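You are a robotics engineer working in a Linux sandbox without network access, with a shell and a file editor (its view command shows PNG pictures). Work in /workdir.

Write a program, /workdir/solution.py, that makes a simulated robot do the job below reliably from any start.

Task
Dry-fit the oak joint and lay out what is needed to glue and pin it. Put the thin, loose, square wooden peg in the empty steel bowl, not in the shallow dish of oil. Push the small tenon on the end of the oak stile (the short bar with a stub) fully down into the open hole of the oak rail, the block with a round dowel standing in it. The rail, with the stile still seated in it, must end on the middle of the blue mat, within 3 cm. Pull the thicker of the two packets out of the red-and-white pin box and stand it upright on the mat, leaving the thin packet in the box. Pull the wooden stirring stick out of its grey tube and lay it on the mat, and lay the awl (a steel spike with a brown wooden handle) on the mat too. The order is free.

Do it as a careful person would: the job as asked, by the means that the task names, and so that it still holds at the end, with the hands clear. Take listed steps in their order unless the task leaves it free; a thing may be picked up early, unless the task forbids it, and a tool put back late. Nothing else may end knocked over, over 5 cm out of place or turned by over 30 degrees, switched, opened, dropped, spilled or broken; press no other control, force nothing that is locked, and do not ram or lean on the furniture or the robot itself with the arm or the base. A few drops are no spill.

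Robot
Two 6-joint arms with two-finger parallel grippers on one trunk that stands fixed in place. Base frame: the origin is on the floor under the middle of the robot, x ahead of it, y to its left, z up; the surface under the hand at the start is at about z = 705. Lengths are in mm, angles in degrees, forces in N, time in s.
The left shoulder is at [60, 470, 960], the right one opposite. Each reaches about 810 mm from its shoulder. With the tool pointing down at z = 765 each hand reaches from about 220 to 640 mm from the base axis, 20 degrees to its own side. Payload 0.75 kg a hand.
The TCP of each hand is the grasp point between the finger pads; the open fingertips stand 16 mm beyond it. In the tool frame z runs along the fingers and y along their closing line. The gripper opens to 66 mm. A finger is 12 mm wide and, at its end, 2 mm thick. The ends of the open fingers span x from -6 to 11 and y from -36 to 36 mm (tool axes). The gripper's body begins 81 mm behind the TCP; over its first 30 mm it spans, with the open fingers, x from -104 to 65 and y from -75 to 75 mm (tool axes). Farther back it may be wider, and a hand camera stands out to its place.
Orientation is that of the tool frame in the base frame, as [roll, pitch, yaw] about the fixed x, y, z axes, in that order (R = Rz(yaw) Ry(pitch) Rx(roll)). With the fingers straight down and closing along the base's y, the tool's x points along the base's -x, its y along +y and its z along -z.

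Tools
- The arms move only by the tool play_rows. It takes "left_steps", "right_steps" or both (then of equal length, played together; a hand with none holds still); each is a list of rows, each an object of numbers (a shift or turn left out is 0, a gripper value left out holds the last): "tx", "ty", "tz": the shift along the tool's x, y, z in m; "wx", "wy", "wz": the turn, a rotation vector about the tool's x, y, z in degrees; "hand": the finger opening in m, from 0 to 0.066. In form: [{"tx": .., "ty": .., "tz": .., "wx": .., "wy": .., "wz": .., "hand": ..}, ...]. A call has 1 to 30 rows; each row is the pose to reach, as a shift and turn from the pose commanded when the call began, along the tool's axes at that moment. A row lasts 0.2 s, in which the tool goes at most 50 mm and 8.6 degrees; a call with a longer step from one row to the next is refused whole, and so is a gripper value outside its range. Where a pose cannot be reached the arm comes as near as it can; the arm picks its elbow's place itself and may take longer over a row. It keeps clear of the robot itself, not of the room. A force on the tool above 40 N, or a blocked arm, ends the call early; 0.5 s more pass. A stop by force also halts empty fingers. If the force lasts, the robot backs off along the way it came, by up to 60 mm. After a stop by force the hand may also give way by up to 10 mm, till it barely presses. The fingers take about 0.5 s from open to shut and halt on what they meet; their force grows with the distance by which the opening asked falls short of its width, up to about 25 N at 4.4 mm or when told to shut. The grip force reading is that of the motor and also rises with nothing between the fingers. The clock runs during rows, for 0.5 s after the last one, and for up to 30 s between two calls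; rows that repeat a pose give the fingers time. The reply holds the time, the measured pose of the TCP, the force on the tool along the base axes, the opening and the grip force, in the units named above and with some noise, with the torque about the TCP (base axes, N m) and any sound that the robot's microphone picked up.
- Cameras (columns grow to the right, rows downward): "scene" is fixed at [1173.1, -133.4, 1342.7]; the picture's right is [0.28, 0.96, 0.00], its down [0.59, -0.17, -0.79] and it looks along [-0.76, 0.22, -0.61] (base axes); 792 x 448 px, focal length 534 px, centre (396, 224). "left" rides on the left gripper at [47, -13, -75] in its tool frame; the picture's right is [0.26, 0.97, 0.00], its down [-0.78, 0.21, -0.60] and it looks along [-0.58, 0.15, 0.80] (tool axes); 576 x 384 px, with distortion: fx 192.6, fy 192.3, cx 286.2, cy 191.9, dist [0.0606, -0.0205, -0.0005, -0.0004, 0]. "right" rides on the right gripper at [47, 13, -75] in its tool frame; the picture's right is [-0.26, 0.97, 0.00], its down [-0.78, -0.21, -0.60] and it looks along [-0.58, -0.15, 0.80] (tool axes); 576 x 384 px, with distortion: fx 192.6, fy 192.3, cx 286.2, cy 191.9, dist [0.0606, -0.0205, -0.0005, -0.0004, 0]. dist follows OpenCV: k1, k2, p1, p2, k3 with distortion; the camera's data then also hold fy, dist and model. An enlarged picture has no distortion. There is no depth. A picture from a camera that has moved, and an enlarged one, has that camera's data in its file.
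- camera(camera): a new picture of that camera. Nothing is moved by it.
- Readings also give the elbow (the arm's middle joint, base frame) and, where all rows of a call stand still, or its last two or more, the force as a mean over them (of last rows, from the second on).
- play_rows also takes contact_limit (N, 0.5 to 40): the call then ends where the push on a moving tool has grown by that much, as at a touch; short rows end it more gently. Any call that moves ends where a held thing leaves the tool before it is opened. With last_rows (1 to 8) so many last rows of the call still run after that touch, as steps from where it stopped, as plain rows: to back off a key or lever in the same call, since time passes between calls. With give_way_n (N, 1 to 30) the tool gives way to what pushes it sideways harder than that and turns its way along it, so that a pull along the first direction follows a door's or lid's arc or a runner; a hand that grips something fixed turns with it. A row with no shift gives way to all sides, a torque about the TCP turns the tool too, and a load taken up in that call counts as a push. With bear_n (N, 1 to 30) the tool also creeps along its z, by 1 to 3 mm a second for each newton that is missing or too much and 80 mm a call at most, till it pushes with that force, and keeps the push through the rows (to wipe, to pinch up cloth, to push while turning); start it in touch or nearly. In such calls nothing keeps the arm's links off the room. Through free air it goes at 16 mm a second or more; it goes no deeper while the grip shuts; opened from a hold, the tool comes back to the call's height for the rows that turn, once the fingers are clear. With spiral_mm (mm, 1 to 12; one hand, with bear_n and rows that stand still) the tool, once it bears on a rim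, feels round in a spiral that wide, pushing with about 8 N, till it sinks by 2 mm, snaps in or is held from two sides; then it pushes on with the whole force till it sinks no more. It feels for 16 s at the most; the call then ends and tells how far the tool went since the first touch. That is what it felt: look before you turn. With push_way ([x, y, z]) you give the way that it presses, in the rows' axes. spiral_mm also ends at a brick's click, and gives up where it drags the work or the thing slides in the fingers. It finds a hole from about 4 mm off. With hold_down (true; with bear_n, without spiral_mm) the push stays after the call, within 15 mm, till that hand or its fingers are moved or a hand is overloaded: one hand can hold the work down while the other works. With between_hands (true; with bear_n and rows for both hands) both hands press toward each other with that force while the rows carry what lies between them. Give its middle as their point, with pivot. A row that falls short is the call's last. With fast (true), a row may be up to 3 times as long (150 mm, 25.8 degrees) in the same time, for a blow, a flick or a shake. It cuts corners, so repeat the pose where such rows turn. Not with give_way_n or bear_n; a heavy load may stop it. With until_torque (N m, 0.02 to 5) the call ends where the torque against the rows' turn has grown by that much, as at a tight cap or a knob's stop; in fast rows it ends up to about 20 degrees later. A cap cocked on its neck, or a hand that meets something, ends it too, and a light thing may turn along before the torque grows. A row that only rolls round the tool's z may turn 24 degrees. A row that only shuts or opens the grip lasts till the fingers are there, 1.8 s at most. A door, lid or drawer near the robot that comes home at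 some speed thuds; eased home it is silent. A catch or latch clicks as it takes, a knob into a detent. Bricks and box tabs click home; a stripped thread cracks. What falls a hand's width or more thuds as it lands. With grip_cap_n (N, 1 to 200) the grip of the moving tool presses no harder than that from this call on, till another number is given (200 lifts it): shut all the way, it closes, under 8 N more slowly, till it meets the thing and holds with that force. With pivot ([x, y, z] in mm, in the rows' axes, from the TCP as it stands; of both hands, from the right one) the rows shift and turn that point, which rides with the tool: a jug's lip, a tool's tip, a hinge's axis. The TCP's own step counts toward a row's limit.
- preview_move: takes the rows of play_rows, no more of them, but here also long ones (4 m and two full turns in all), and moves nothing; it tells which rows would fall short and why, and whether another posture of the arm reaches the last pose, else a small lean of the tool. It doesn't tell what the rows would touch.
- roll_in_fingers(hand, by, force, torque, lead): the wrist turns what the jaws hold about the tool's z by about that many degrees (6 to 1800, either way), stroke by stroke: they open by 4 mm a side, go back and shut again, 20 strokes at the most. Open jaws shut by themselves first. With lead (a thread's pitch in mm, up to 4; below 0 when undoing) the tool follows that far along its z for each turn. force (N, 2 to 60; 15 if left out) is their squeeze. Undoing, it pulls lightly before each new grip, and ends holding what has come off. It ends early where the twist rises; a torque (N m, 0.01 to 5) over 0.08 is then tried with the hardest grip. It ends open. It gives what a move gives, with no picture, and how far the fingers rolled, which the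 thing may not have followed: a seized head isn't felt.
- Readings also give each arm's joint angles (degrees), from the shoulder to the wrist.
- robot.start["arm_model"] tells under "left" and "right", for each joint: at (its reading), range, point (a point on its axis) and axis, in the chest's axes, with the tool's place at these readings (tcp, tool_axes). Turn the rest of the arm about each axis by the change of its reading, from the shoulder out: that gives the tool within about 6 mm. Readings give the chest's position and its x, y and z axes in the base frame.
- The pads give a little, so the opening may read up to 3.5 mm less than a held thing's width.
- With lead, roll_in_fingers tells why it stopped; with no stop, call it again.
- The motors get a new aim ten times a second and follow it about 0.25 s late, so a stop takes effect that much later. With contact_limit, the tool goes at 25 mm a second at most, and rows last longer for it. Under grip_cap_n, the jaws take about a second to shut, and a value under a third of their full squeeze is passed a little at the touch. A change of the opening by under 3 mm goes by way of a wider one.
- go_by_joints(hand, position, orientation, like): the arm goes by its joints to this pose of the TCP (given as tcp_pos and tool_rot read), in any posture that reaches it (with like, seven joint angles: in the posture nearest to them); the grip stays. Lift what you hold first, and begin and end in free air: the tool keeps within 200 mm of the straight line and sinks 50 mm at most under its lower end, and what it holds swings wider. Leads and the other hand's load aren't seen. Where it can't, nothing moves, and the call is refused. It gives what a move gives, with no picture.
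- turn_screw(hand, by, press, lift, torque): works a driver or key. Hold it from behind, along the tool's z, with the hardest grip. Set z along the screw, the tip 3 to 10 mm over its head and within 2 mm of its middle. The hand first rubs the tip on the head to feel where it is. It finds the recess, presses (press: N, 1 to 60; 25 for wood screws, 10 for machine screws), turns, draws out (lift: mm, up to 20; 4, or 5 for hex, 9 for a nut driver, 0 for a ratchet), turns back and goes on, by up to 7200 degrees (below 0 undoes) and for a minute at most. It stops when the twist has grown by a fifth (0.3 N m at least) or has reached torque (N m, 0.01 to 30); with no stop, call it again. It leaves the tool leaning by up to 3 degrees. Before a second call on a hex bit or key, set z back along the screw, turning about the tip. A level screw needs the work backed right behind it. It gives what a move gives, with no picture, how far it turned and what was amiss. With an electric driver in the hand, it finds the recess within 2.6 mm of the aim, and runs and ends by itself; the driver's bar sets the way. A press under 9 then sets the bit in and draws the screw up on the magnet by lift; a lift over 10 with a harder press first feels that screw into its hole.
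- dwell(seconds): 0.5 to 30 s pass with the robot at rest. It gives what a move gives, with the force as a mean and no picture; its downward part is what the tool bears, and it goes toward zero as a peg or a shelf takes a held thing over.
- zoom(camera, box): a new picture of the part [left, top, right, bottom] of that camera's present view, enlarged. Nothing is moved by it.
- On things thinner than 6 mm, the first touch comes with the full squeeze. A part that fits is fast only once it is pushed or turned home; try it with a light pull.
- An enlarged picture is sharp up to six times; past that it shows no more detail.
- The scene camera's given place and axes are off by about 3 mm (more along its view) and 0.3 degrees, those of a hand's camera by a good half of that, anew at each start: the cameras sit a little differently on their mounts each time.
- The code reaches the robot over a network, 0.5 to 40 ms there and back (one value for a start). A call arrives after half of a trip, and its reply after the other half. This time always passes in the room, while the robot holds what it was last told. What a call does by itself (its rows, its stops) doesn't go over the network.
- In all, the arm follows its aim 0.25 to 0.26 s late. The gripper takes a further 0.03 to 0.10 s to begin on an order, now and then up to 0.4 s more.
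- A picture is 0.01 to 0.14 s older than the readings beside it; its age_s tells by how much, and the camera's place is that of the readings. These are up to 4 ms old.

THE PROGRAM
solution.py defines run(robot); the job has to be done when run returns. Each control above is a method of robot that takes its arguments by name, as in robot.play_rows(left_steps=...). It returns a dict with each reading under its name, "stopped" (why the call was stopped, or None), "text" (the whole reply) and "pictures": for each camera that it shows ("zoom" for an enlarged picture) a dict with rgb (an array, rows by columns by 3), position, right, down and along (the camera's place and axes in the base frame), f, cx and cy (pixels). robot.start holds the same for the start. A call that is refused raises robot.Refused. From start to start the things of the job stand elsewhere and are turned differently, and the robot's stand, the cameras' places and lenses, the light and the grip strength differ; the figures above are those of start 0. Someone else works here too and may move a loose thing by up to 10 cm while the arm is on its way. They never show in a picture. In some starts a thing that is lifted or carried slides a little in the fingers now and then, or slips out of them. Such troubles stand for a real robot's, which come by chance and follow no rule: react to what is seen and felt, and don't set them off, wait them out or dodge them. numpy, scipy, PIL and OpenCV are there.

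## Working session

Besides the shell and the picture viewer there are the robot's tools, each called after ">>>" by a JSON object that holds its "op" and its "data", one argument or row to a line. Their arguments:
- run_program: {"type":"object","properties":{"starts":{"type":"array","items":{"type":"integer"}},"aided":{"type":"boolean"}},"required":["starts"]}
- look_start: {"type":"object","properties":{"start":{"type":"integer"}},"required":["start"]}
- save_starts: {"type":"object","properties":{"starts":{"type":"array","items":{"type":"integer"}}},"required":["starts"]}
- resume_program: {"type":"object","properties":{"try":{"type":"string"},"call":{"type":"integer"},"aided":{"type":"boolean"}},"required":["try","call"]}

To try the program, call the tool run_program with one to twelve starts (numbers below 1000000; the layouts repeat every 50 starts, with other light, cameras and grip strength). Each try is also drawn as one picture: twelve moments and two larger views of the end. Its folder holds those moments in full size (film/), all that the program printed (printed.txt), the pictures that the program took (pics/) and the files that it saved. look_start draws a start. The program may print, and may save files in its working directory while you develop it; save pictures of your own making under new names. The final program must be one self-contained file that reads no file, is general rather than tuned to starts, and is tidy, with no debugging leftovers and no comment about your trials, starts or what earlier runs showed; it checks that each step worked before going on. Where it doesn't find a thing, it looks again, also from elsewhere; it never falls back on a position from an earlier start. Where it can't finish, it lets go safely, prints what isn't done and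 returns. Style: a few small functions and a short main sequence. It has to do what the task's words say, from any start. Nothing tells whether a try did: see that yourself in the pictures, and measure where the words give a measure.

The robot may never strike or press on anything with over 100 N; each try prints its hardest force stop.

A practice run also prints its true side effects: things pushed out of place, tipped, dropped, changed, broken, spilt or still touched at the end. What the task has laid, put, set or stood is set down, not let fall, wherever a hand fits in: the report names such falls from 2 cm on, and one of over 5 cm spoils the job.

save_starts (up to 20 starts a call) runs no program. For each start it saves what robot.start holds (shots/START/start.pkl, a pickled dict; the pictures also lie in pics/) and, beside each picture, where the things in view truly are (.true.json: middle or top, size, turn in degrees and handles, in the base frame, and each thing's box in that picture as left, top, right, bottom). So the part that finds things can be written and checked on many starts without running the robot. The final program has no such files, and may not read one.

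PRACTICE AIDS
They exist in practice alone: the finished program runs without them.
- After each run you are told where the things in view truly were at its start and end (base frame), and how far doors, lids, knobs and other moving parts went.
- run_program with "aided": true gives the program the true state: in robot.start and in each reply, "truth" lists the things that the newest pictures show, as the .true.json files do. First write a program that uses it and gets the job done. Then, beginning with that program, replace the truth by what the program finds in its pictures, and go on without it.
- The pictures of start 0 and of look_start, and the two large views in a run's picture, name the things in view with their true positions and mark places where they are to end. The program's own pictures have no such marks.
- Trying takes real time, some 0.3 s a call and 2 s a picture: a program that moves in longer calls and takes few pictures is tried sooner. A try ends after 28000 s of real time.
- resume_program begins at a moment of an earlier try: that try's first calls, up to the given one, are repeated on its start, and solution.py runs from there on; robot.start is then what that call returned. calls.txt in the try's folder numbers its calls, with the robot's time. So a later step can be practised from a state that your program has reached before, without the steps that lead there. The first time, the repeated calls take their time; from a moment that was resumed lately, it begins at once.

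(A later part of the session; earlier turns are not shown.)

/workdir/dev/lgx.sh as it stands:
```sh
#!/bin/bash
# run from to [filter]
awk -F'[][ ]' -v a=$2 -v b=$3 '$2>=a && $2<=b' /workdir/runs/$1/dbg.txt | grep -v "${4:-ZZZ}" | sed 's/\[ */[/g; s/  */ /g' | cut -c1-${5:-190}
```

```bash
cd /workdir/dev; grep -A6 "^18:\|^2:\|^4:" /tmp/p.txt | cut -c1-220; grep "packet" /tmp/p.txt | cut -c1-120 | head -40
```

```text
2: rail x 326.0
   peg | l lean 15>4 [-0.  0. 17.] -> [458.  92.] y-45 lean 15>-45
   rail | r lean 30>90 [ 2.  0. 10.] -> [ 630. -160.] y-0 lean 30>-0
   stile | r lean 30>0 [-13.   0.   9.] -> [ 590. -160.] y180 lean 60>-0
   packet | l lean 52>-0 [-35.   0.  44.] -> [590. -50.] y-30 lean 52>-30
   stick | l lean 51>0 [-36.  -0. -18.] -> [350. -60.] y-90 lean 30>-90 | r lean 15>90 [  0.  -0. -17.] -> [ 630. -280.] y-165 lean 15>15
   awl | l lean 42>-20 [-35.  -0.   7.] -> [350. -60.] y90 lean 42>-90 | r lean 20>111 [-44.  -1.   7.] -> [ 610. -230.] y15 lean 20>36 6s
--
4: rail x 483.0
   peg | r lean 30>4 [-6.  0. 18.] -> [393. 123.] y60 lean 30>60
   rail | r lean 38>90 [ 2.  0. 10.] -> [ 630. -110.] y15 lean 38>15
   stile | r lean 30>0 [-13.   0.   9.] -> [ 591. -120.] y-165 lean 60>15
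   packet | l lean 45>0 [-27.   0.  51.] -> [590. -10.] y-45 lean 45>-45
   stick | l lean 51>0 [-36.  -0. -18.] -> [350. -90.] y-90 lean 30>-90 | r lean 8>90 [ 53.  -0. -16.] -> [ 630. -200.] y-150 lean 8>30
   awl | l lean 8>142 [-42.  -1.   9.] -> [350. -60.] y-90 lean 8>-25 | r lean 34>90 [-35.   0.   7.] -> [ 650. -240.] y-165 lean 34>15 7s
--
18: rail x 369.0
   peg | l lean 8>4 [ 2.  0. 16.] -> [451. 170.] y-30 lean 8>-30
   rail | r lean 38>90 [ 2.  0. 10.] -> [ 630. -110.] y15 lean 38>15
   stile | r lean 30>0 [-13.   0.   9.] -> [ 591. -120.] y-165 lean 60>15
   packet | l lean 45>0 [-27.   0.  51.] -> [590. -10.] y-45 lean 45>-45
   stick | l lean 51>0 [-36.  -0. -18.] -> [380. -30.] y-90 lean 30>-90 | r lean 15>90 [ 55.  -0. -17.] -> [ 630. -200.] y-150 lean 15>30
   awl | GRACE l lean 48>-17 [  7. -11.  10.] -> [350.  -0.] y-90 lean 11>-75 | r lean 34>90 [-35.   0.   7.] -> [ 650. -240.] y-165 lean 34>15 7s
   packet | l lean 45>0 [-27.   0.  51.] -> [520. -60.] y-75 lean 45>-75
   packet | l lean 45>0 [-27.   0.  51.] -> [520. -60.] y-75 lean 45>-75
   packet | l lean 52>-0 [-35.   0.  44.] -> [590. -50.] y-30 lean 52>-30
   packet | l lean 45>0 [-27.   0.  51.] -> [520. -60.] y-75 lean 45>-75
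   packet | l lean 45>0 [-27.   0.  51.] -> [590. -10.] y-45 lean 45>-45
   packet | l lean 52>-0 [-47.   0.  44.] -> [ 540. -100.] y-30 lean 52>-30
   packet | l lean 52>0 [-30.   0.  50.] -> [ 530. -110.] y-60 lean 52>-60
   packet | l lean 45>0 [-27.   0.  51.] -> [520. -60.] y-75 lean 45>-75
   packet | l lean 45>0 [-27.   0.  51.] -> [ 490. -110.] y-45 lean 45>-45
   packet | l lean 38>0 [-25.   0.  51.] -> [530. -10.] y-75 lean 38>-75
   packet | l lean 45>0 [-27.   0.  51.] -> [590. -10.] y-45 lean 45>-45
   packet | l lean 45>0 [-27.   0.  51.] -> [520. -60.] y-75 lean 45>-75
   packet | l lean 38>0 [-25.   0.  51.] -> [530. -10.] y-75 lean 38>-75
   packet | l lean 45>0 [-27.   0.  51.] -> [520. -60.] y-75 lean 45>-75
   packet | l lean 38>0 [-25.   0.  51.] -> [530. -10.] y-75 lean 38>-75
   packet | l lean 30>0 [-22.   0.  51.] -> [490.  10.] y-0 lean 30>-0
   packet | l lean 45>0 [-27.   0.  51.] -> [590. -10.] y-45 lean 45>-45
   packet | l lean 23>0 [-20.   0.  51.] -> [490. -10.] y-45 lean 23>-45
   packet | l lean 45>0 [-27.   0.  51.] -> [590. -10.] y-45 lean 45>-45
   packet | l lean 45>0 [-27.   0.  51.] -> [520. -60.] y-75 lean 45>-75
   packet | l lean 45>0 [-27.   0.  51.] -> [520. -60.] y-75 lean 45>-75
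   packet | l lean 52>-0 [-35.   0.  44.] -> [590. -50.] y-30 lean 52>-30
   packet | l lean 45>0 [-27.   0.  51.] -> [590. -10.] y-45 lean 45>-45
   packet | l lean 45>0 [-27.   0.  51.] -> [520. -60.] y-75 lean 45>-75
   packet | l lean 52>0 [-36.   0.  50.] -> [590. -50.] y-30 lean 52>-30
   packet | l lean 45>0 [-27.   0.  51.] -> [520. -60.] y-75 lean 45>-75
   packet | l lean 52>0 [-30.   0.  50.] -> [ 530. -110.] y-60 lean 52>-60
   packet | l lean 45>0 [-27.   0.  51.] -> [520. -60.] y-75 lean 45>-75
   packet | l lean 45>0 [-27.   0.  51.] -> [520. -60.] y-75 lean 45>-75
   packet | l lean 45>0 [-27.   0.  51.] -> [520. -60.] y-75 lean 45>-75
   packet | l lean 45>0 [-27.   0.  51.] -> [ 490. -110.] y-45 lean 45>-45
   packet | l lean 45>0 [-27.   0.  51.] -> [520. -60.] y-75 lean 45>-75
   packet | l lean 38>0 [-25.   0.  51.] -> [530. -10.] y-75 lean 38>-75
   packet | l lean 52>-0 [-35.   0.  44.] -> [590. -50.] y-30 lean 52>-30
   packet | l lean 45>0 [-27.   0.  51.] -> [520. -60.] y-75 lean 45>-75
   packet | l lean 52>-0 [-35.   0.  44.] -> [590. -50.] y-30 lean 52>-30
   packet | l lean 45>0 [-27.   0.  51.] -> [520. -60.] y-75 lean 45>-75
   packet | l lean 52>-0 [-47.   0.  44.] -> [ 540. -100.] y-30 lean 52>-30
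   packet | l lean 45>0 [-27.   0.  51.] -> [520. -60.] y-75 lean 45>-75
   packet | l lean 30>0 [-28.   0.  51.] -> [490. -60.] y-45 lean 30>-45
```

>>> {"op": "run_program", "data": {
  "starts": [18,5,8,21,30,39],
  "aided": true
}}

```text
start 18: the program ran to its end; ended at 573 s after 302 calls; force stops 0; side effects: none; picture: runs/015_start18/film.png
truly, at the start (base frame, mm): square oak peg middle [358.0, -32.0, 750.0], turned -86.0 degrees; steel parts dish middle [451.0, 170.0, 728.0], turned -44.0 degrees; tenoned oak stile middle [372.0, -180.0, 720.0], turned -90.0 degrees; rail mortise top [369.0, -43.0, 717.0], turned -90.0 degrees; dowelled oak rail middle [369.0, -3.0, 725.0], turned -90.0 degrees; top side of the mat top [630.0, -110.0, 709.0], turned -90.0 degrees; thick pin packet middle [628.0, 164.0, 752.0], turned -90.0 degrees; stirring stick middle [485.0, 290.0, 808.0], turned -90.0 degrees; marking awl middle [766.0, 348.0, 725.0], turned 180.0 degrees; tight dowel middle [369.0, 37.0, 761.0], slid to 0.0 (shut 0.0, open 20.0); stick holder middle [470.0, 290.0, 760.0], turned -90.0 degrees; thin pin packet middle [660.0, 125.0, 763.0], turned -90.0 degrees; panel pin box middle [640.0, 150.0, 742.0], turned -90.0 degrees; non-slip mat middle [630.0, -110.0, 707.0], turned -90.0 degrees
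truly, at the end (base frame, mm): square oak peg middle [452.0, 170.0, 717.0], turned -120.0 degrees; steel parts dish middle [451.0, 170.0, 728.0], turned -44.0 degrees; tenoned oak stile middle [604.0, -137.0, 781.0], turned 130.0 degrees; dowelled oak rail middle [633.0, -109.0, 729.0], turned -135.0 degrees; top side of the mat top [630.0, -110.0, 709.0], turned -90.0 degrees; thick pin packet middle [592.0, -10.0, 752.0], turned -135.0 degrees; stirring stick middle [630.0, -200.0, 712.0], turned -60.0 degrees; marking awl middle [656.0, -241.0, 728.0], turned 107.0 degrees; stick holder middle [471.0, 290.0, 760.0], turned -90.0 degrees
truly, parts that move: tight dowel slides from 0 (shut) to 20 (open) mm: 0 at the start, 0 to 0 on the way, 0 at the end; abrasives drawer slides from 0 (shut) to 380 (open) mm: 0 at the start, 0 to 0 on the way, 0 at the end; marking drawer slides from 0 (shut) to 380 (open) mm: 0 at the start, 0 to 0 on the way, 0 at the end; tapes drawer slides from 0 (shut) to 380 (open) mm: 0 at the start, 0 to 0 on the way, 0 at the end; sander switch turns from -12 (shut) to 12 (open) degrees: -12 at the start, -12 to -12 on the way, -12 at the end; moisture meter key slides from 0 (shut) to 2 (open) mm: -0 at the start, -0 to -0 on the way, -0 at the end
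calls 302 sim 572.5 cpu 284

start 5: the program ran to its end; ended at 669 s after 362 calls; force stops 0; side effects: none; picture: runs/015_start5/film.png
truly, at the start (base frame, mm): square oak peg middle [374.0, -171.0, 750.0], turned -86.0 degrees; steel parts dish middle [428.0, 82.0, 728.0], turned 86.0 degrees; tenoned oak stile middle [322.0, -280.0, 720.0], turned -90.0 degrees; rail mortise top [385.0, -182.0, 717.0], turned -90.0 degrees; dowelled oak rail middle [385.0, -142.0, 725.0], turned -90.0 degrees; top side of the mat top [580.0, -210.0, 709.0], turned -90.0 degrees; thick pin packet middle [578.0, 64.0, 752.0], turned -90.0 degrees; stirring stick middle [435.0, 190.0, 808.0], turned -90.0 degrees; marking awl middle [610.0, 229.0, 725.0], turned 130.0 degrees; stick holder middle [420.0, 190.0, 760.0], turned -90.0 degrees; tight dowel middle [385.0, -102.0, 761.0], slid to 0.0 (shut 0.0, open 20.0); thin pin packet middle [610.0, 25.0, 763.0], turned -90.0 degrees; panel pin box middle [590.0, 50.0, 742.0], turned -90.0 degrees; non-slip mat middle [580.0, -210.0, 707.0], turned -90.0 degrees
truly, at the end (base frame, mm): square oak peg middle [431.0, 82.0, 717.0], turned -29.0 degrees; steel parts dish middle [429.0, 83.0, 728.0], turned 86.0 degrees; tenoned oak stile middle [556.0, -237.0, 781.0], turned 45.0 degrees; rail mortise top [555.0, -238.0, 721.0], turned -135.0 degrees; dowelled oak rail middle [584.0, -209.0, 729.0], turned -135.0 degrees; top side of the mat top [580.0, -210.0, 709.0], turned -90.0 degrees; thick pin packet middle [531.0, -111.0, 752.0], turned -150.0 degrees; stirring stick middle [591.0, -279.0, 712.0], turned -45.0 degrees; marking awl middle [634.0, -301.0, 729.0], turned -29.0 degrees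; stick holder middle [420.0, 190.0, 760.0], turned -90.0 degrees
truly, parts that move: tight dowel slides from 0 (shut) to 20 (open) mm: 0 at the start, 0 to 0 on the way, 0 at the end; abrasives drawer slides from 0 (shut) to 380 (open) mm: 0 at the start, 0 to 0 on the way, 0 at the end; sander switch turns from -12 (shut) to 12 (open) degrees: -12 at the start, -12 to -12 on the way, -12 at the end; tapes drawer slides from 0 (shut) to 380 (open) mm: 0 at the start, 0 to 0 on the way, 0 at the end; moisture meter key slides from 0 (shut) to 2 (open) mm: -0 at the start, -0 to -0 on the way, -0 at the end
calls 362 sim 668.7 cpu 315

start 8: the program ran to its end; ended at 627 s after 345 calls; force stops 0; side effects: none; picture: runs/015_start8/film.png
truly, at the start (base frame, mm): square oak peg middle [313.0, -164.0, 750.0], turned -86.0 degrees; steel parts dish middle [260.0, 72.0, 728.0], turned -94.0 degrees; tenoned oak stile middle [272.0, -280.0, 720.0], turned -90.0 degrees; rail mortise top [324.0, -175.0, 717.0], turned -90.0 degrees; dowelled oak rail middle [324.0, -135.0, 725.0], turned -90.0 degrees; top side of the mat top [530.0, -210.0, 709.0], turned -90.0 degrees; thick pin packet middle [528.0, 64.0, 752.0], turned -90.0 degrees; stirring stick middle [385.0, 190.0, 808.0], turned -90.0 degrees; marking awl middle [612.0, 282.0, 725.0], turned -168.0 degrees; stick holder middle [370.0, 190.0, 760.0], turned -90.0 degrees; tight dowel middle [324.0, -95.0, 761.0], slid to 0.0 (shut 0.0, open 20.0); thin pin packet middle [560.0, 25.0, 763.0], turned -90.0 degrees; panel pin box middle [540.0, 50.0, 742.0], turned -90.0 degrees; non-slip mat middle [530.0, -210.0, 707.0], turned -90.0 degrees; glue brush middle [620.0, -510.0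, 713.0], turned 8.0 degrees
truly, at the end (base frame, mm): square oak peg middle [261.0, 72.0, 717.0], turned -135.0 degrees; steel parts dish middle [260.0, 72.0, 728.0], turned -94.0 degrees; tenoned oak stile middle [496.0, -219.0, 781.0], turned -165.0 degrees; rail mortise top [495.0, -220.0, 721.0], turned -165.0 degrees; dowelled oak rail middle [533.0, -209.0, 729.0], turned -165.0 degrees; top side of the mat top [531.0, -210.0, 709.0], turned -90.0 degrees; thick pin packet middle [489.0, -111.0, 752.0], turned -136.0 degrees; stirring stick middle [533.0, -329.0, 712.0], turned -75.0 degrees; marking awl middle [501.0, -288.0, 729.0], turned -75.0 degrees; stick holder middle [370.0, 190.0, 760.0], turned -90.0 degrees
truly, parts that move: tight dowel slides from 0 (shut) to 20 (open) mm: 0 at the start, 0 to 0 on the way, 0 at the end; sander switch turns from -12 (shut) to 12 (open) degrees: -12 at the start, -12 to -12 on the way, -12 at the end; moisture meter key slides from 0 (shut) to 2 (open) mm: -0 at the start, -0 to -0 on the way, -0 at the end
calls 345 sim 627.0 cpu 316

start 21: the program ran to its end; ended at 696 s after 373 calls; force stops 0; side effects: none; picture: runs/015_start21/film.png
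truly, at the start (base frame, mm): square oak peg middle [399.0, -88.0, 750.0], turned -86.0 degrees; steel parts dish middle [436.0, 119.0, 728.0], turned 43.0 degrees; tenoned oak stile middle [372.0, -230.0, 720.0], turned -90.0 degrees; rail mortise top [410.0, -99.0, 717.0], turned -90.0 degrees; dowelled oak rail middle [410.0, -59.0, 725.0], turned -90.0 degrees; top side of the mat top [630.0, -160.0, 709.0], turned -90.0 degrees; thick pin packet middle [628.0, 114.0, 752.0], turned -90.0 degrees; stirring stick middle [485.0, 240.0, 808.0], turned -90.0 degrees; marking awl middle [621.0, 301.0, 725.0], turned 29.0 degrees; stick holder middle [470.0, 240.0, 760.0], turned -90.0 degrees; tight dowel middle [410.0, -19.0, 761.0], slid to 0.0 (shut 0.0, open 20.0); thin pin packet middle [660.0, 75.0, 763.0], turned -90.0 degrees; panel pin box middle [640.0, 100.0, 742.0], turned -90.0 degrees; non-slip mat middle [630.0, -160.0, 707.0], turned -90.0 degrees
truly, at the end (base frame, mm): square oak peg middle [436.0, 119.0, 717.0], turned 49.0 degrees; steel parts dish middle [436.0, 118.0, 728.0], turned 43.0 degrees; tenoned oak stile middle [605.0, -187.0, 781.0], turned 135.0 degrees; rail mortise top [604.0, -187.0, 721.0], turned -135.0 degrees; dowelled oak rail middle [632.0, -159.0, 729.0], turned -135.0 degrees; top side of the mat top [631.0, -161.0, 709.0], turned -90.0 degrees; thick pin packet middle [592.0, -52.0, 752.0], turned -120.0 degrees; stirring stick middle [631.0, -249.0, 712.0], turned -60.0 degrees; marking awl middle [655.0, -289.0, 729.0], turned 105.0 degrees; stick holder middle [470.0, 240.0, 760.0], turned -90.0 degrees
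truly, parts that move: tight dowel slides from 0 (shut) to 20 (open) mm: 0 at the start, 0 to 0 on the way, 0 at the end; abrasives drawer slides from 0 (shut) to 380 (open) mm: 0 at the start, 0 to 0 on the way, 0 at the end; marking drawer slides from 0 (shut) to 380 (open) mm: 0 at the start, 0 to 0 on the way, 0 at the end; tapes drawer slides from 0 (shut) to 380 (open) mm: 0 at the start, 0 to 0 on the way, 0 at the end; sander switch turns from -12 (shut) to 12 (open) degrees: -12 at the start, -12 to -12 on the way, -12 at the end; moisture meter key slides from 0 (shut) to 2 (open) mm: -0 at the start, -0 to -0 on the way, -0 at the end
calls 373 sim 696.3 cpu 345

start 30: the program ran to its end; ended at 730 s after 401 calls; force stops 0; side effects: none; picture: runs/015_start30/film.png
truly, at the start (base frame, mm): square oak peg middle [255.0, -173.0, 750.0], turned -86.0 degrees; steel parts dish middle [297.0, 52.0, 728.0], turned 165.0 degrees; tenoned oak stile middle [272.0, -280.0, 720.0], turned -90.0 degrees; rail mortise top [266.0, -184.0, 717.0], turned -90.0 degrees; dowelled oak rail middle [266.0, -144.0, 725.0], turned -90.0 degrees; top side of the mat top [530.0, -210.0, 709.0], turned -90.0 degrees; thick pin packet middle [528.0, 64.0, 752.0], turned -90.0 degrees; stirring stick middle [385.0, 190.0, 808.0], turned -90.0 degrees; marking awl middle [588.0, 332.0, 725.0], turned 29.0 degrees; stick holder middle [370.0, 190.0, 760.0], turned -90.0 degrees; tight dowel middle [266.0, -104.0, 761.0], slid to 0.0 (shut 0.0, open 20.0); thin pin packet middle [560.0, 25.0, 763.0], turned -90.0 degrees; panel pin box middle [540.0, 50.0, 742.0], turned -90.0 degrees; non-slip mat middle [530.0, -210.0, 707.0], turned -90.0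 degrees
truly, at the end (base frame, mm): square oak peg middle [299.0, 54.0, 717.0], turned 150.0 degrees; steel parts dish middle [299.0, 54.0, 728.0], turned 168.0 degrees; tenoned oak stile middle [504.0, -238.0, 781.0], turned 45.0 degrees; rail mortise top [504.0, -239.0, 721.0], turned -135.0 degrees; dowelled oak rail middle [532.0, -211.0, 729.0], turned -135.0 degrees; top side of the mat top [531.0, -211.0, 709.0], turned -90.0 degrees; thick pin packet middle [490.0, -112.0, 752.0], turned -135.0 degrees; stirring stick middle [531.0, -302.0, 712.0], turned -60.0 degrees; marking awl middle [555.0, -340.0, 729.0], turned 105.0 degrees; stick holder middle [372.0, 189.0, 760.0], turned -90.0 degrees
truly, parts that move: tight dowel slides from 0 (shut) to 20 (open) mm: 0 at the start, 0 to 0 on the way, 0 at the end; sander switch turns from -12 (shut) to 12 (open) degrees: -12 at the start, -12 to -12 on the way, -12 at the end; moisture meter key slides from 0 (shut) to 2 (open) mm: -0 at the start, -0 to -0 on the way, -0 at the end
calls 401 sim 729.7 cpu 351

start 39: the program ran to its end; ended at 675 s after 385 calls; force stops 0; side effects: none; picture: runs/015_start39/film.png
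truly, at the start (base frame, mm): square oak peg middle [260.0, -122.0, 750.0], turned -86.0 degrees; steel parts dish middle [261.0, 103.0, 728.0], turned 72.0 degrees; tenoned oak stile middle [273.0, -230.0, 720.0], turned -90.0 degrees; rail mortise top [271.0, -133.0, 717.0], turned -90.0 degrees; dowelled oak rail middle [271.0, -93.0, 725.0], turned -90.0 degrees; top side of the mat top [530.0, -160.0, 709.0], turned -90.0 degrees; thick pin packet middle [528.0, 114.0, 752.0], turned -90.0 degrees; stirring stick middle [385.0, 240.0, 808.0], turned -90.0 degrees; marking awl middle [559.0, 350.0, 725.0], turned 94.0 degrees; stick holder middle [370.0, 240.0, 760.0], turned -90.0 degrees; thin pin packet middle [560.0, 75.0, 763.0], turned -90.0 degrees; panel pin box middle [540.0, 100.0, 742.0], turned -90.0 degrees; tight dowel middle [271.0, -53.0, 761.0], slid to 0.0 (shut 0.0, open 20.0); non-slip mat middle [530.0, -160.0, 707.0], turned -90.0 degrees; glue brush middle [620.0, -460.0, 713.0], turned 8.0 degrees; sander switch middle [800.0, 105.0, 786.0], turned to -12.0 degrees (shut -12.0, open 12.0)
truly, at the end (base frame, mm): square oak peg middle [262.0, 102.0, 717.0], turned -147.0 degrees; steel parts dish middle [261.0, 101.0, 728.0], turned 70.0 degrees; tenoned oak stile middle [511.0, -193.0, 781.0], turned 60.0 degrees; rail mortise top [511.0, -194.0, 721.0], turned -120.0 degrees; dowelled oak rail middle [531.0, -159.0, 729.0], turned -120.0 degrees; top side of the mat top [530.0, -160.0, 709.0], turned -90.0 degrees; thick pin packet middle [469.0, -59.0, 752.0], turned 180.0 degrees; stirring stick middle [562.0, -218.0, 712.0], turned -30.0 degrees; marking awl middle [602.0, -238.0, 728.0], turned -13.0 degrees; stick holder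 middle [370.0, 240.0, 760.0], turned -90.0 degrees
truly, parts that move: tight dowel slides from 0 (shut) to 20 (open) mm: 0 at the start, 0 to 0 on the way, 0 at the end; sander switch turns from -12 (shut) to 12 (open) degrees: -12 at the start, -12 to -12 on the way, -12 at the end; moisture meter key slides from 0 (shut) to 2 (open) mm: -0 at the start, -0 to -0 on the way, -0 at the end
calls 385 sim 674.5 cpu 328
```

```bash
cd /workdir; for r in runs/015_*; do echo == $r; grep -h "PRINT\|PECK\|fingers 0" $r/dbg.txt | cut -c1-140; cat $r/printed.txt | head; done
```

```text
== runs/015_start18
[29 76s]     fingers 0 -> 9.1
[60 136s]     fingers 0 -> 59.9
[94 190s]     fingers 0 -> 39.4
[122 231s] PECK True
[145 277s]     fingers 0 -> 43.6
[175 334s]     fingers 0 -> 14.9
[210 397s]     fingers 0 -> 14.8
[243 461s]     fingers 0 -> 15.0
[276 530s]     fingers 0 -> 35.0
[302 572s] PRINT calls 302 sim 572.5 cpu 284
calls 302 sim 572.5 cpu 284
== runs/015_start21
[34 93s]     fingers 0 -> 8.5
[72 162s]     fingers 0 -> 8.7
[106 226s]     fingers 0 -> 59.6
[129 263s] PRINT the stile isn't to be seen
[147 303s]     fingers 0 -> 39.1
[165 337s] PECK False
[183 357s] PECK True
[206 405s]     fingers 0 -> 43.5
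[239 460s]     fingers 0 -> 14.9
[277 527s]     fingers 0 -> 14.9
[309 585s]     fingers 0 -> 34.6
[347 654s]     fingers 0 -> 34.9
[373 696s] PRINT calls 373 sim 696.3 cpu 345
calls 373 sim 696.3 cpu 345
== runs/015_start30
[32 83s]     fingers 0 -> 8.4
[41 93s] PRINT the hand no longer fits at the peg
[71 158s]     fingers 0 -> 8.7
[104 212s]     fingers 0 -> 59.6
[137 265s]     fingers 0 -> 39.3
[171 322s]     fingers 0 -> 39.0
[200 362s] PECK True
[223 411s]     fingers 0 -> 45.7
[228 421s]     fingers 0 -> 45.9
[233 427s]     fingers 0 -> 44.0
[265 488s]     fingers 0 -> 14.7
[302 557s]     fingers 0 -> 14.8
[338 619s]     fingers 0 -> 34.4
[376 691s]     fingers 0 -> 33.9
[401 730s] PRINT calls 401 sim 729.7 cpu 351
calls 401 sim 729.7 cpu 351
== runs/015_start39
[31 82s]     fingers 0 -> 9.1
[63 141s]     fingers 0 -> 60.1
[91 189s]     fingers 0 -> 39.3
[124 245s]     fingers 0 -> 39.2
[155 288s] PECK False
[177 312s] PECK False
[202 337s] PECK True
[225 382s]     fingers 0 -> 44.2
[260 444s]     fingers 0 -> 14.8
[296 511s]     fingers 0 -> 15.0
[326 567s]     fingers 0 -> 35.4
[360 633s]     fingers 0 -> 35.0
[385 674s] PRINT calls 385 sim 674.5 cpu 328
calls 385 sim 674.5 cpu 328
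== runs/015_start5
[32 92s]     fingers 0 -> 9.0
[64 148s]     fingers 0 -> 59.6
[96 199s]     fingers 0 -> 39.1
[126 242s] PECK False
[145 264s] PECK True
[170 310s]     fingers 0 -> 43.6
[205 377s]     fingers 0 -> 5.1
[209 383s] PRINT the fingers missed the stick
[213 384s] PRINT the stick has moved
[230 427s]     fingers 0 -> 14.7
[267 497s]     fingers 0 -> 14.9
[299 559s]     fingers 0 -> 34.8
[337 626s]     fingers 0 -> 33.5
[362 669s] PRINT calls 362 sim 668.7 cpu 315
calls 362 sim 668.7 cpu 315
== runs/015_start8
[31 82s]     fingers 0 -> 9.0
[62 139s]     fingers 0 -> 59.8
[93 190s]     fingers 0 -> 39.0
[125 242s]     fingers 0 -> 39.0
[158 287s] PECK True
[183 331s]     fingers 0 -> 43.3
[214 388s]     fingers 0 -> 14.8
[252 456s]     fingers 0 -> 14.7
[285 520s]     fingers 0 -> 32.8
[320 585s]     fingers 0 -> 34.9
[345 627s] PRINT calls 345 sim 627.0 cpu 316
calls 345 sim 627.0 cpu 316
```

View /workdir/runs/015_start18/film.png

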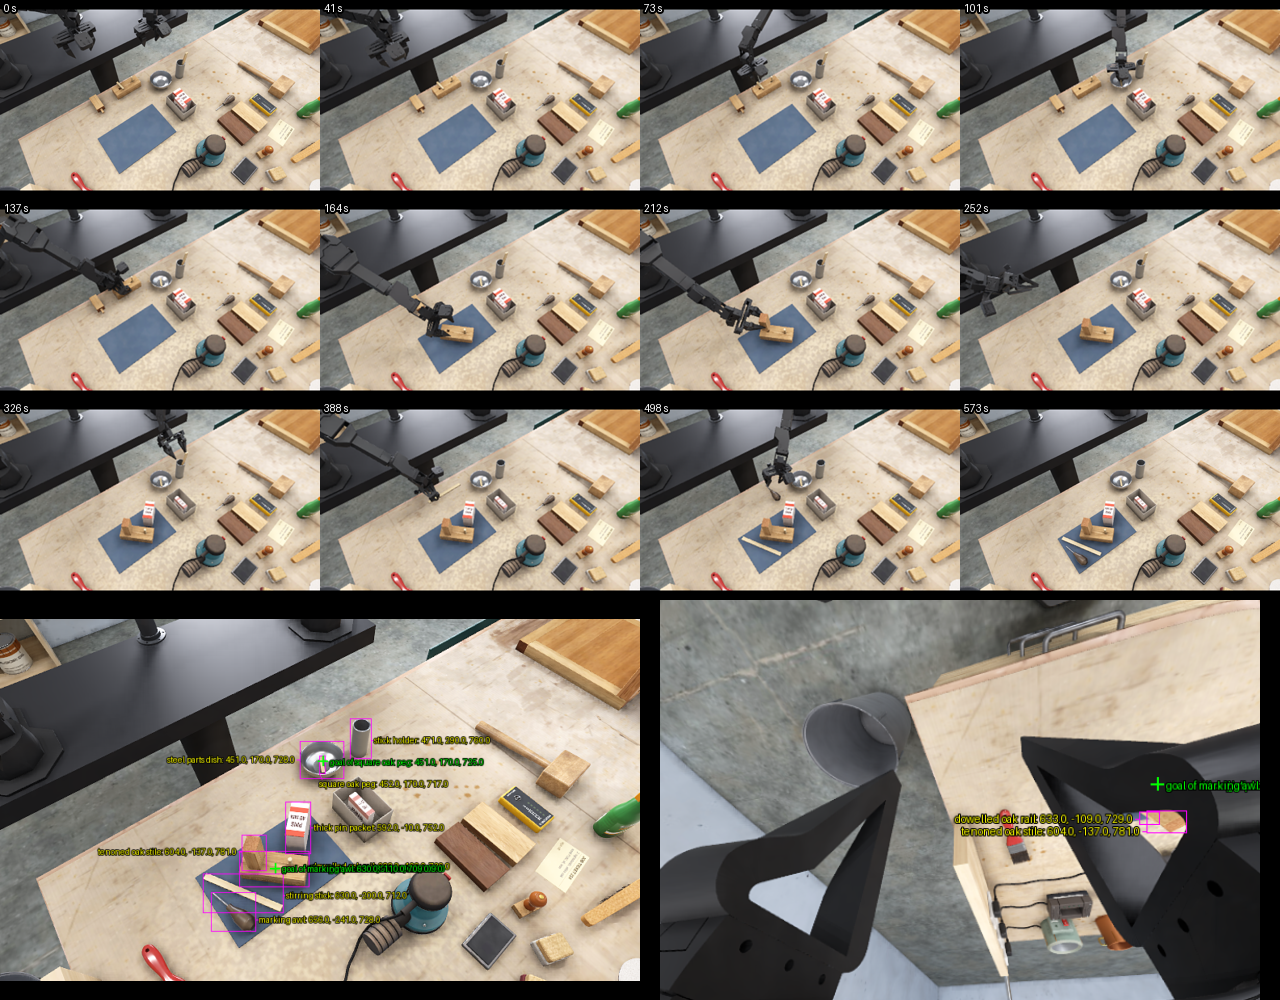

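```bash
cd /workdir/dev; ./lgx.sh 015_start5 0 14 ZZZ 230; echo ...; ./lgx.sh 015_start5 188 232 "slide\|settle" 230
```

```text
[3 6s] travel left miss [-0.9 -0.7 0.2] [0.1 0.2 -0.2] at [299.1 469.3 1040.2] lead [-0.4 -1. -0. 0. 0.3 -0.2] F [12.5, -0.9, 4.5] 
[5 10s] travel right miss [-0.6 0.5 -0.8] [-0. -0. -0.2] at [299.4 -469.5 1039.2] lead [-0.3 -1.2 -0. -0.1 0.3 -0.4] F [11.8, 1.0, 2.7] 
[10 10s] look 7 scene f863 0.4s 
[10 10s] look 8 scene f1021 0.4s 
[10 10s] look 9 scene f751 0.4s 
[10 10s] look 10 scene f902 0.4s 
[10 10s] best mat 0.94 [579.8 -204.4 707. ] 90 2.1s [-0.2 5.6 0. ]
[10 10s] best rail 0.77 [384.3 -136.7 725. ] 90 3.8s [-0.7 5.3 0. ]
[10 10s] best stile 0.19 [384.8 -175.9 782.3] 57 1.0s [62.8 104.1 62.3]
[10 10s] best stile 0.80 [321.6 -274.5 720. ] -0 2.6s [-0.4 5.5 0. ]
[10 10s] best bowl 0.89 [427.1 87.5 728. ] -5 0.9s [-0.9 5.5 0. ]
[10 10s] best box 0.70 [589.1 56.5 742.5] 0 4.5s [-0.9 6.5 0.5]
[10 10s] best packet 0.63 [577.4 70. 752.1] 1 1.1s [-0.6 6. 0.1]
[10 10s] best thin packet 0.75 [610. 30.8 762.9] -1 1.1s [0. 5.8 -0.1]
[10 10s] best tube 0.78 [419.1 194.7 760. ] -2 1.3s [-0.9 4.7 0. ]
[10 10s] best stick 0.55 [430. 204. 806.8] -161 1.0s [-5. 14. -1.2]
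[10 10s] best awl 0.56 [609.3 234.9 720.1] -139 2.4s [-0.7 5.9 -0.9]
[10 10s] best peg 0.67 [373.3 -164.9 750. ] -176 1.6s [-0.7 6.1 0. ]
[10 10s] best peg 0.06 [439.2 63.5 715.8] 167 0.7s [65.2 234.5 -34.2]
[11 42s] travel right miss [1.5 1. 0.5] [0.1 0.2 0. ] at [341.5 -169. 1010.5] lead [0.2 -0.2 -0.5 0.1 -0.3 0.1] F [-8.9, -11.3, -3.9] 
[13 42s] look 12 right f193 2.3s mat:0.93/0.78[-0.2 4.4 -0.1] rail:0.66/0.89[-0.8 4.3 0.1] stile:0.73/1.00[-0.3 4.2 -0.1] bowl:0.28/0.94[-0.5 3.9 0. ] tube:0.46/0.23[-1.2 4.9 -0. ]
[13 42s] look 13 right f395 2.3s mat:0.98/0.49[-0.2 4.4 -0.1] rail:0.83/0.92[-0.8 4.3 0.1] stile:0.84/1.00[-0.3 4.2 -0.1] peg:0.80/1.00[-0.9 4.2 0.2]
[13 42s] best awl 0.56 [609.3 234.9 720.1] -139 3.5s [-0.7 5.9 -0.9]
[14 53s] travel right miss [-1.6 0.8 0. ] [0.1 -0. 0. ] at [298.4 -469.2 1040. ] lead [-0.5 -1. -0. 0.2 0.1 -0.4] F [10.9, 1.1, 2.8] 
...
[189 341s] look 188 scene f2085 2.0s mat:0.93/0.26[-1.6 1.5 -0.4] rail:0.75/0.25[-2.4 1. 0.3] stile:0.63/0.46[-1.9 1.6 1. ] box:0.74/0.50[-1.7 1.9 0.3] packe:0.81/1.00[-2.3 1.4 0.1] thin :0.77/0.37[-1.8 1.8 -0. ]
[189 341s] look 189 left f395 2.0s mat:0.93/0.67[-1.6 1.5 -0.4] rail:0.69/0.42[-2.4 1. 0.3] stile:0.80/0.38[-1.9 1.6 1. ] packe:0.93/0.99[-2.3 1.4 0.1]
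[189 341s] GRIP stick right w 16 grace 0 [427.3 183.2 864.2] lean 65 toward 40 x 24 q [65.5 63.8 43.5 -64.2 25.4 -96.1] site [-55.5 -0. -17.3] 0.6s
[191 351s] travel left miss [-0.1 0.8 -0.1] [-0.1 0.3 0.3] at [299.9 470.8 1039.9] lead [-0. -1.1 0. 0.1 0.3 0.1] F [11.9, -0.7, 5.7] 
[195 362s] travel right miss [-2.8 -1.4 -3.4] [-0.2 0.4 -0.2] at [385.9 149.9 883.7] lead [0.1 -0.1 -0.8 0.6 -0.1 -1.1] F [0.9, 4.0, 4.0] 0.5s
[198 362s] look 196 right f193 2.9s bowl:0.76/0.33[-2.2 0.5 -0.3] box:0.78/0.40[-2.1 1.6 0.3] thin :0.78/0.28[-2.1 1.4 0. ] tube:0.71/0.91[-2.8 1.6 0. ] stick:0.54/0.64[-5. 2.1 -1.2] awl:0.49/0.91[-2.1 2.2 -0.7]
[198 362s] look 197 scene f2085 2.9s bowl:0.88/0.37[-2.2 0.5 -0.3] tube:0.77/0.86[-2.8 1.6 0. ] stick:0.55/0.54[-5. 2.1 -1.2]
[198 362s] look 198 right f312 2.9s bowl:0.85/0.15[-2.2 0.5 -0.3] tube:0.73/0.92[-2.8 1.6 0. ] stick:0.55/0.64[-5. 2.1 -1.2] awl:0.62/0.93[-2.1 2.2 -0.7]
[198 362s] track stick 0.55/1.80 [430. 192.1 806.8] [-5. 2.1 -1.2] 0.3s
[201 368s] look 200 scene f2085 2.2s bowl:0.87/0.37[-2.3 0.5 -0.3] tube:0.76/0.70[-2.8 1.5 0. ] stick:0.59/0.54[-4.7 1.9 -1.2]
[201 368s] look 201 right f283 2.2s tube:0.71/0.92[-2.8 1.5 0. ] stick:0.57/0.70[-4.7 1.9 -1.2] awl:0.69/0.86[-2.1 2.2 -0.7]
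[201 368s] track stick 0.56/1.23 [430.3 191.9 806.8] [-4.7 1.9 -1.2] 0.2s
[205 377s] fingers 0 -> 5.1
[206 378s] fingers 32 -> 31.6
[207 380s] fingers 32 -> 31.6
[209 383s] fingers 66 -> 65.9
[209 383s] PRINT the fingers missed the stick
[209 383s] GRIP stick right w 16 grace 0 [432.3 186.2 861.1] lean 66 toward 39 x 23 q [65.4 65.9 40.2 -64.3 26. -96.4] site [-53.6 -0. -10.3] 0.4s
[210 384s] travel right miss [-0.7 0.2 -0.3] [0. 0.1 0.1] at [392.6 154.8 883.1] lead [-0.2 -0.5 -0.8 0.2 -0.4 -0.2] F [-7.0, -16.7, 5.0] 
[213 384s] look 211 right f193 3.1s bowl:0.80/0.32[-2.4 0.4 -0.3] box:0.61/0.37[-2.2 1.6 0.3] thin :0.75/0.23[-2.3 1.2 -0. ] tube:0.72/0.92[-2.9 1.7 -0. ] stick:0.27/0.64[1.2 13. -1.2] awl:0.61/0.87[-1.9 2. -0.7]
[213 384s] look 212 scene f2085 3.1s bowl:0.88/0.37[-2.4 0.4 -0.3] tube:0.72/0.78[-2.9 1.7 -0. ] stick:0.16/0.54[1.2 13. -1.2]
[213 384s] look 213 right f301 3.1s tube:0.71/0.92[-2.9 1.7 -0. ] stick:0.27/0.65[1.2 13. -1.2] awl:0.59/0.88[-1.9 2. -0.7]
[213 384s] track stick 0.22/1.83 [430.2 192. 806.8] [1.2 13. -1.2] 0.4s
[213 384s] best stick 0.56 [428.9 182.7 806.8] 138 0.8s [-0.1 3.7 -1.2]
[213 384s] PRINT the stick has moved
[213 384s] GRIP stick left w 16 grace 0 [421.4 190.8 845.5] lean 49 toward -46 x -44 q [32.4 17.5 129.7 151.4 18.5 21.2] site [-35.9 -0. -18.2] 0.6s
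[216 402s] travel right miss [-0.2 -0.6 0.7] [-0.2 0.1 -0.1] at [299.8 -470.6 1040.7] lead [-0.2 -1.1 0. 0.2 0.4 0.1] F [11.7, 0.5, 3.6] 0.6s
[219 411s] travel left miss [-0.6 0.4 -2.6] [-0.1 0.5 0.1] at [392. 221.2 878.8] lead [0.1 -0.1 0.2 0.1 0.5 -0.2] F [2.3, -1.7, 5.4] 
[222 411s] look 220 left f193 3.0s mat:0.74/0.53[-1.8 1. -0.4] bowl:0.81/0.51[-2.6 0.8 -0.5] box:0.32/0.28[-2. 1.5 0.2] packe:0.38/0.50[-2.5 0.8 0.1] tube:0.70/0.92[-2.3 1.4 0.1] stick:0.29/0.69[0.1 3. -1. ] awl:0.32/1.00[-1.6 1.8
[222 411s] look 221 scene f2038 3.0s bowl:0.81/0.40[-2.6 0.8 -0.5] tube:0.80/0.84[-2.3 1.4 0.1] stick:0.64/0.50[0.1 3. -1. ] peg:0.71/0.19[-2.8 1.1 2.9]
[222 411s] look 222 left f363 3.0s mat:0.90/0.54[-1.8 1. -0.4] bowl:0.90/0.53[-2.6 0.8 -0.5] box:0.83/0.35[-2. 1.5 0.2] packe:0.92/0.56[-2.5 0.8 0.1] tube:0.66/0.93[-2.3 1.4 0.1] stick:0.41/0.72[0.1 3. -1. ] peg:0.56/0.95[-2.8 1.1
[222 411s] track stick 0.71/1.92 [426.4 180.2 807. ] [-2.6 1.2 -1. ] 0.5s
[225 418s] look 224 scene f2038 2.2s bowl:0.89/0.40[-2.6 0.8 -0.5] tube:0.82/0.86[-2.3 1.4 0.1] stick:0.74/0.50[-2.4 1.2 -1. ] peg:0.61/0.21[-2.9 1. 2.7]
[225 418s] look 225 left f288 2.2s mat:0.90/0.55[-1.8 1. -0.4] rail:0.78/0.21[-2.4 0.5 0.3] bowl:0.94/0.45[-2.6 0.8 -0.5] box:0.80/0.28[-1.8 1.4 0.2] packe:0.91/0.75[-2.4 0.9 0. ] tube:0.65/0.92[-2.3 1.4 0.1] stick:0.62/0.86[-2.4 
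[230 427s] fingers 0 -> 14.7
```

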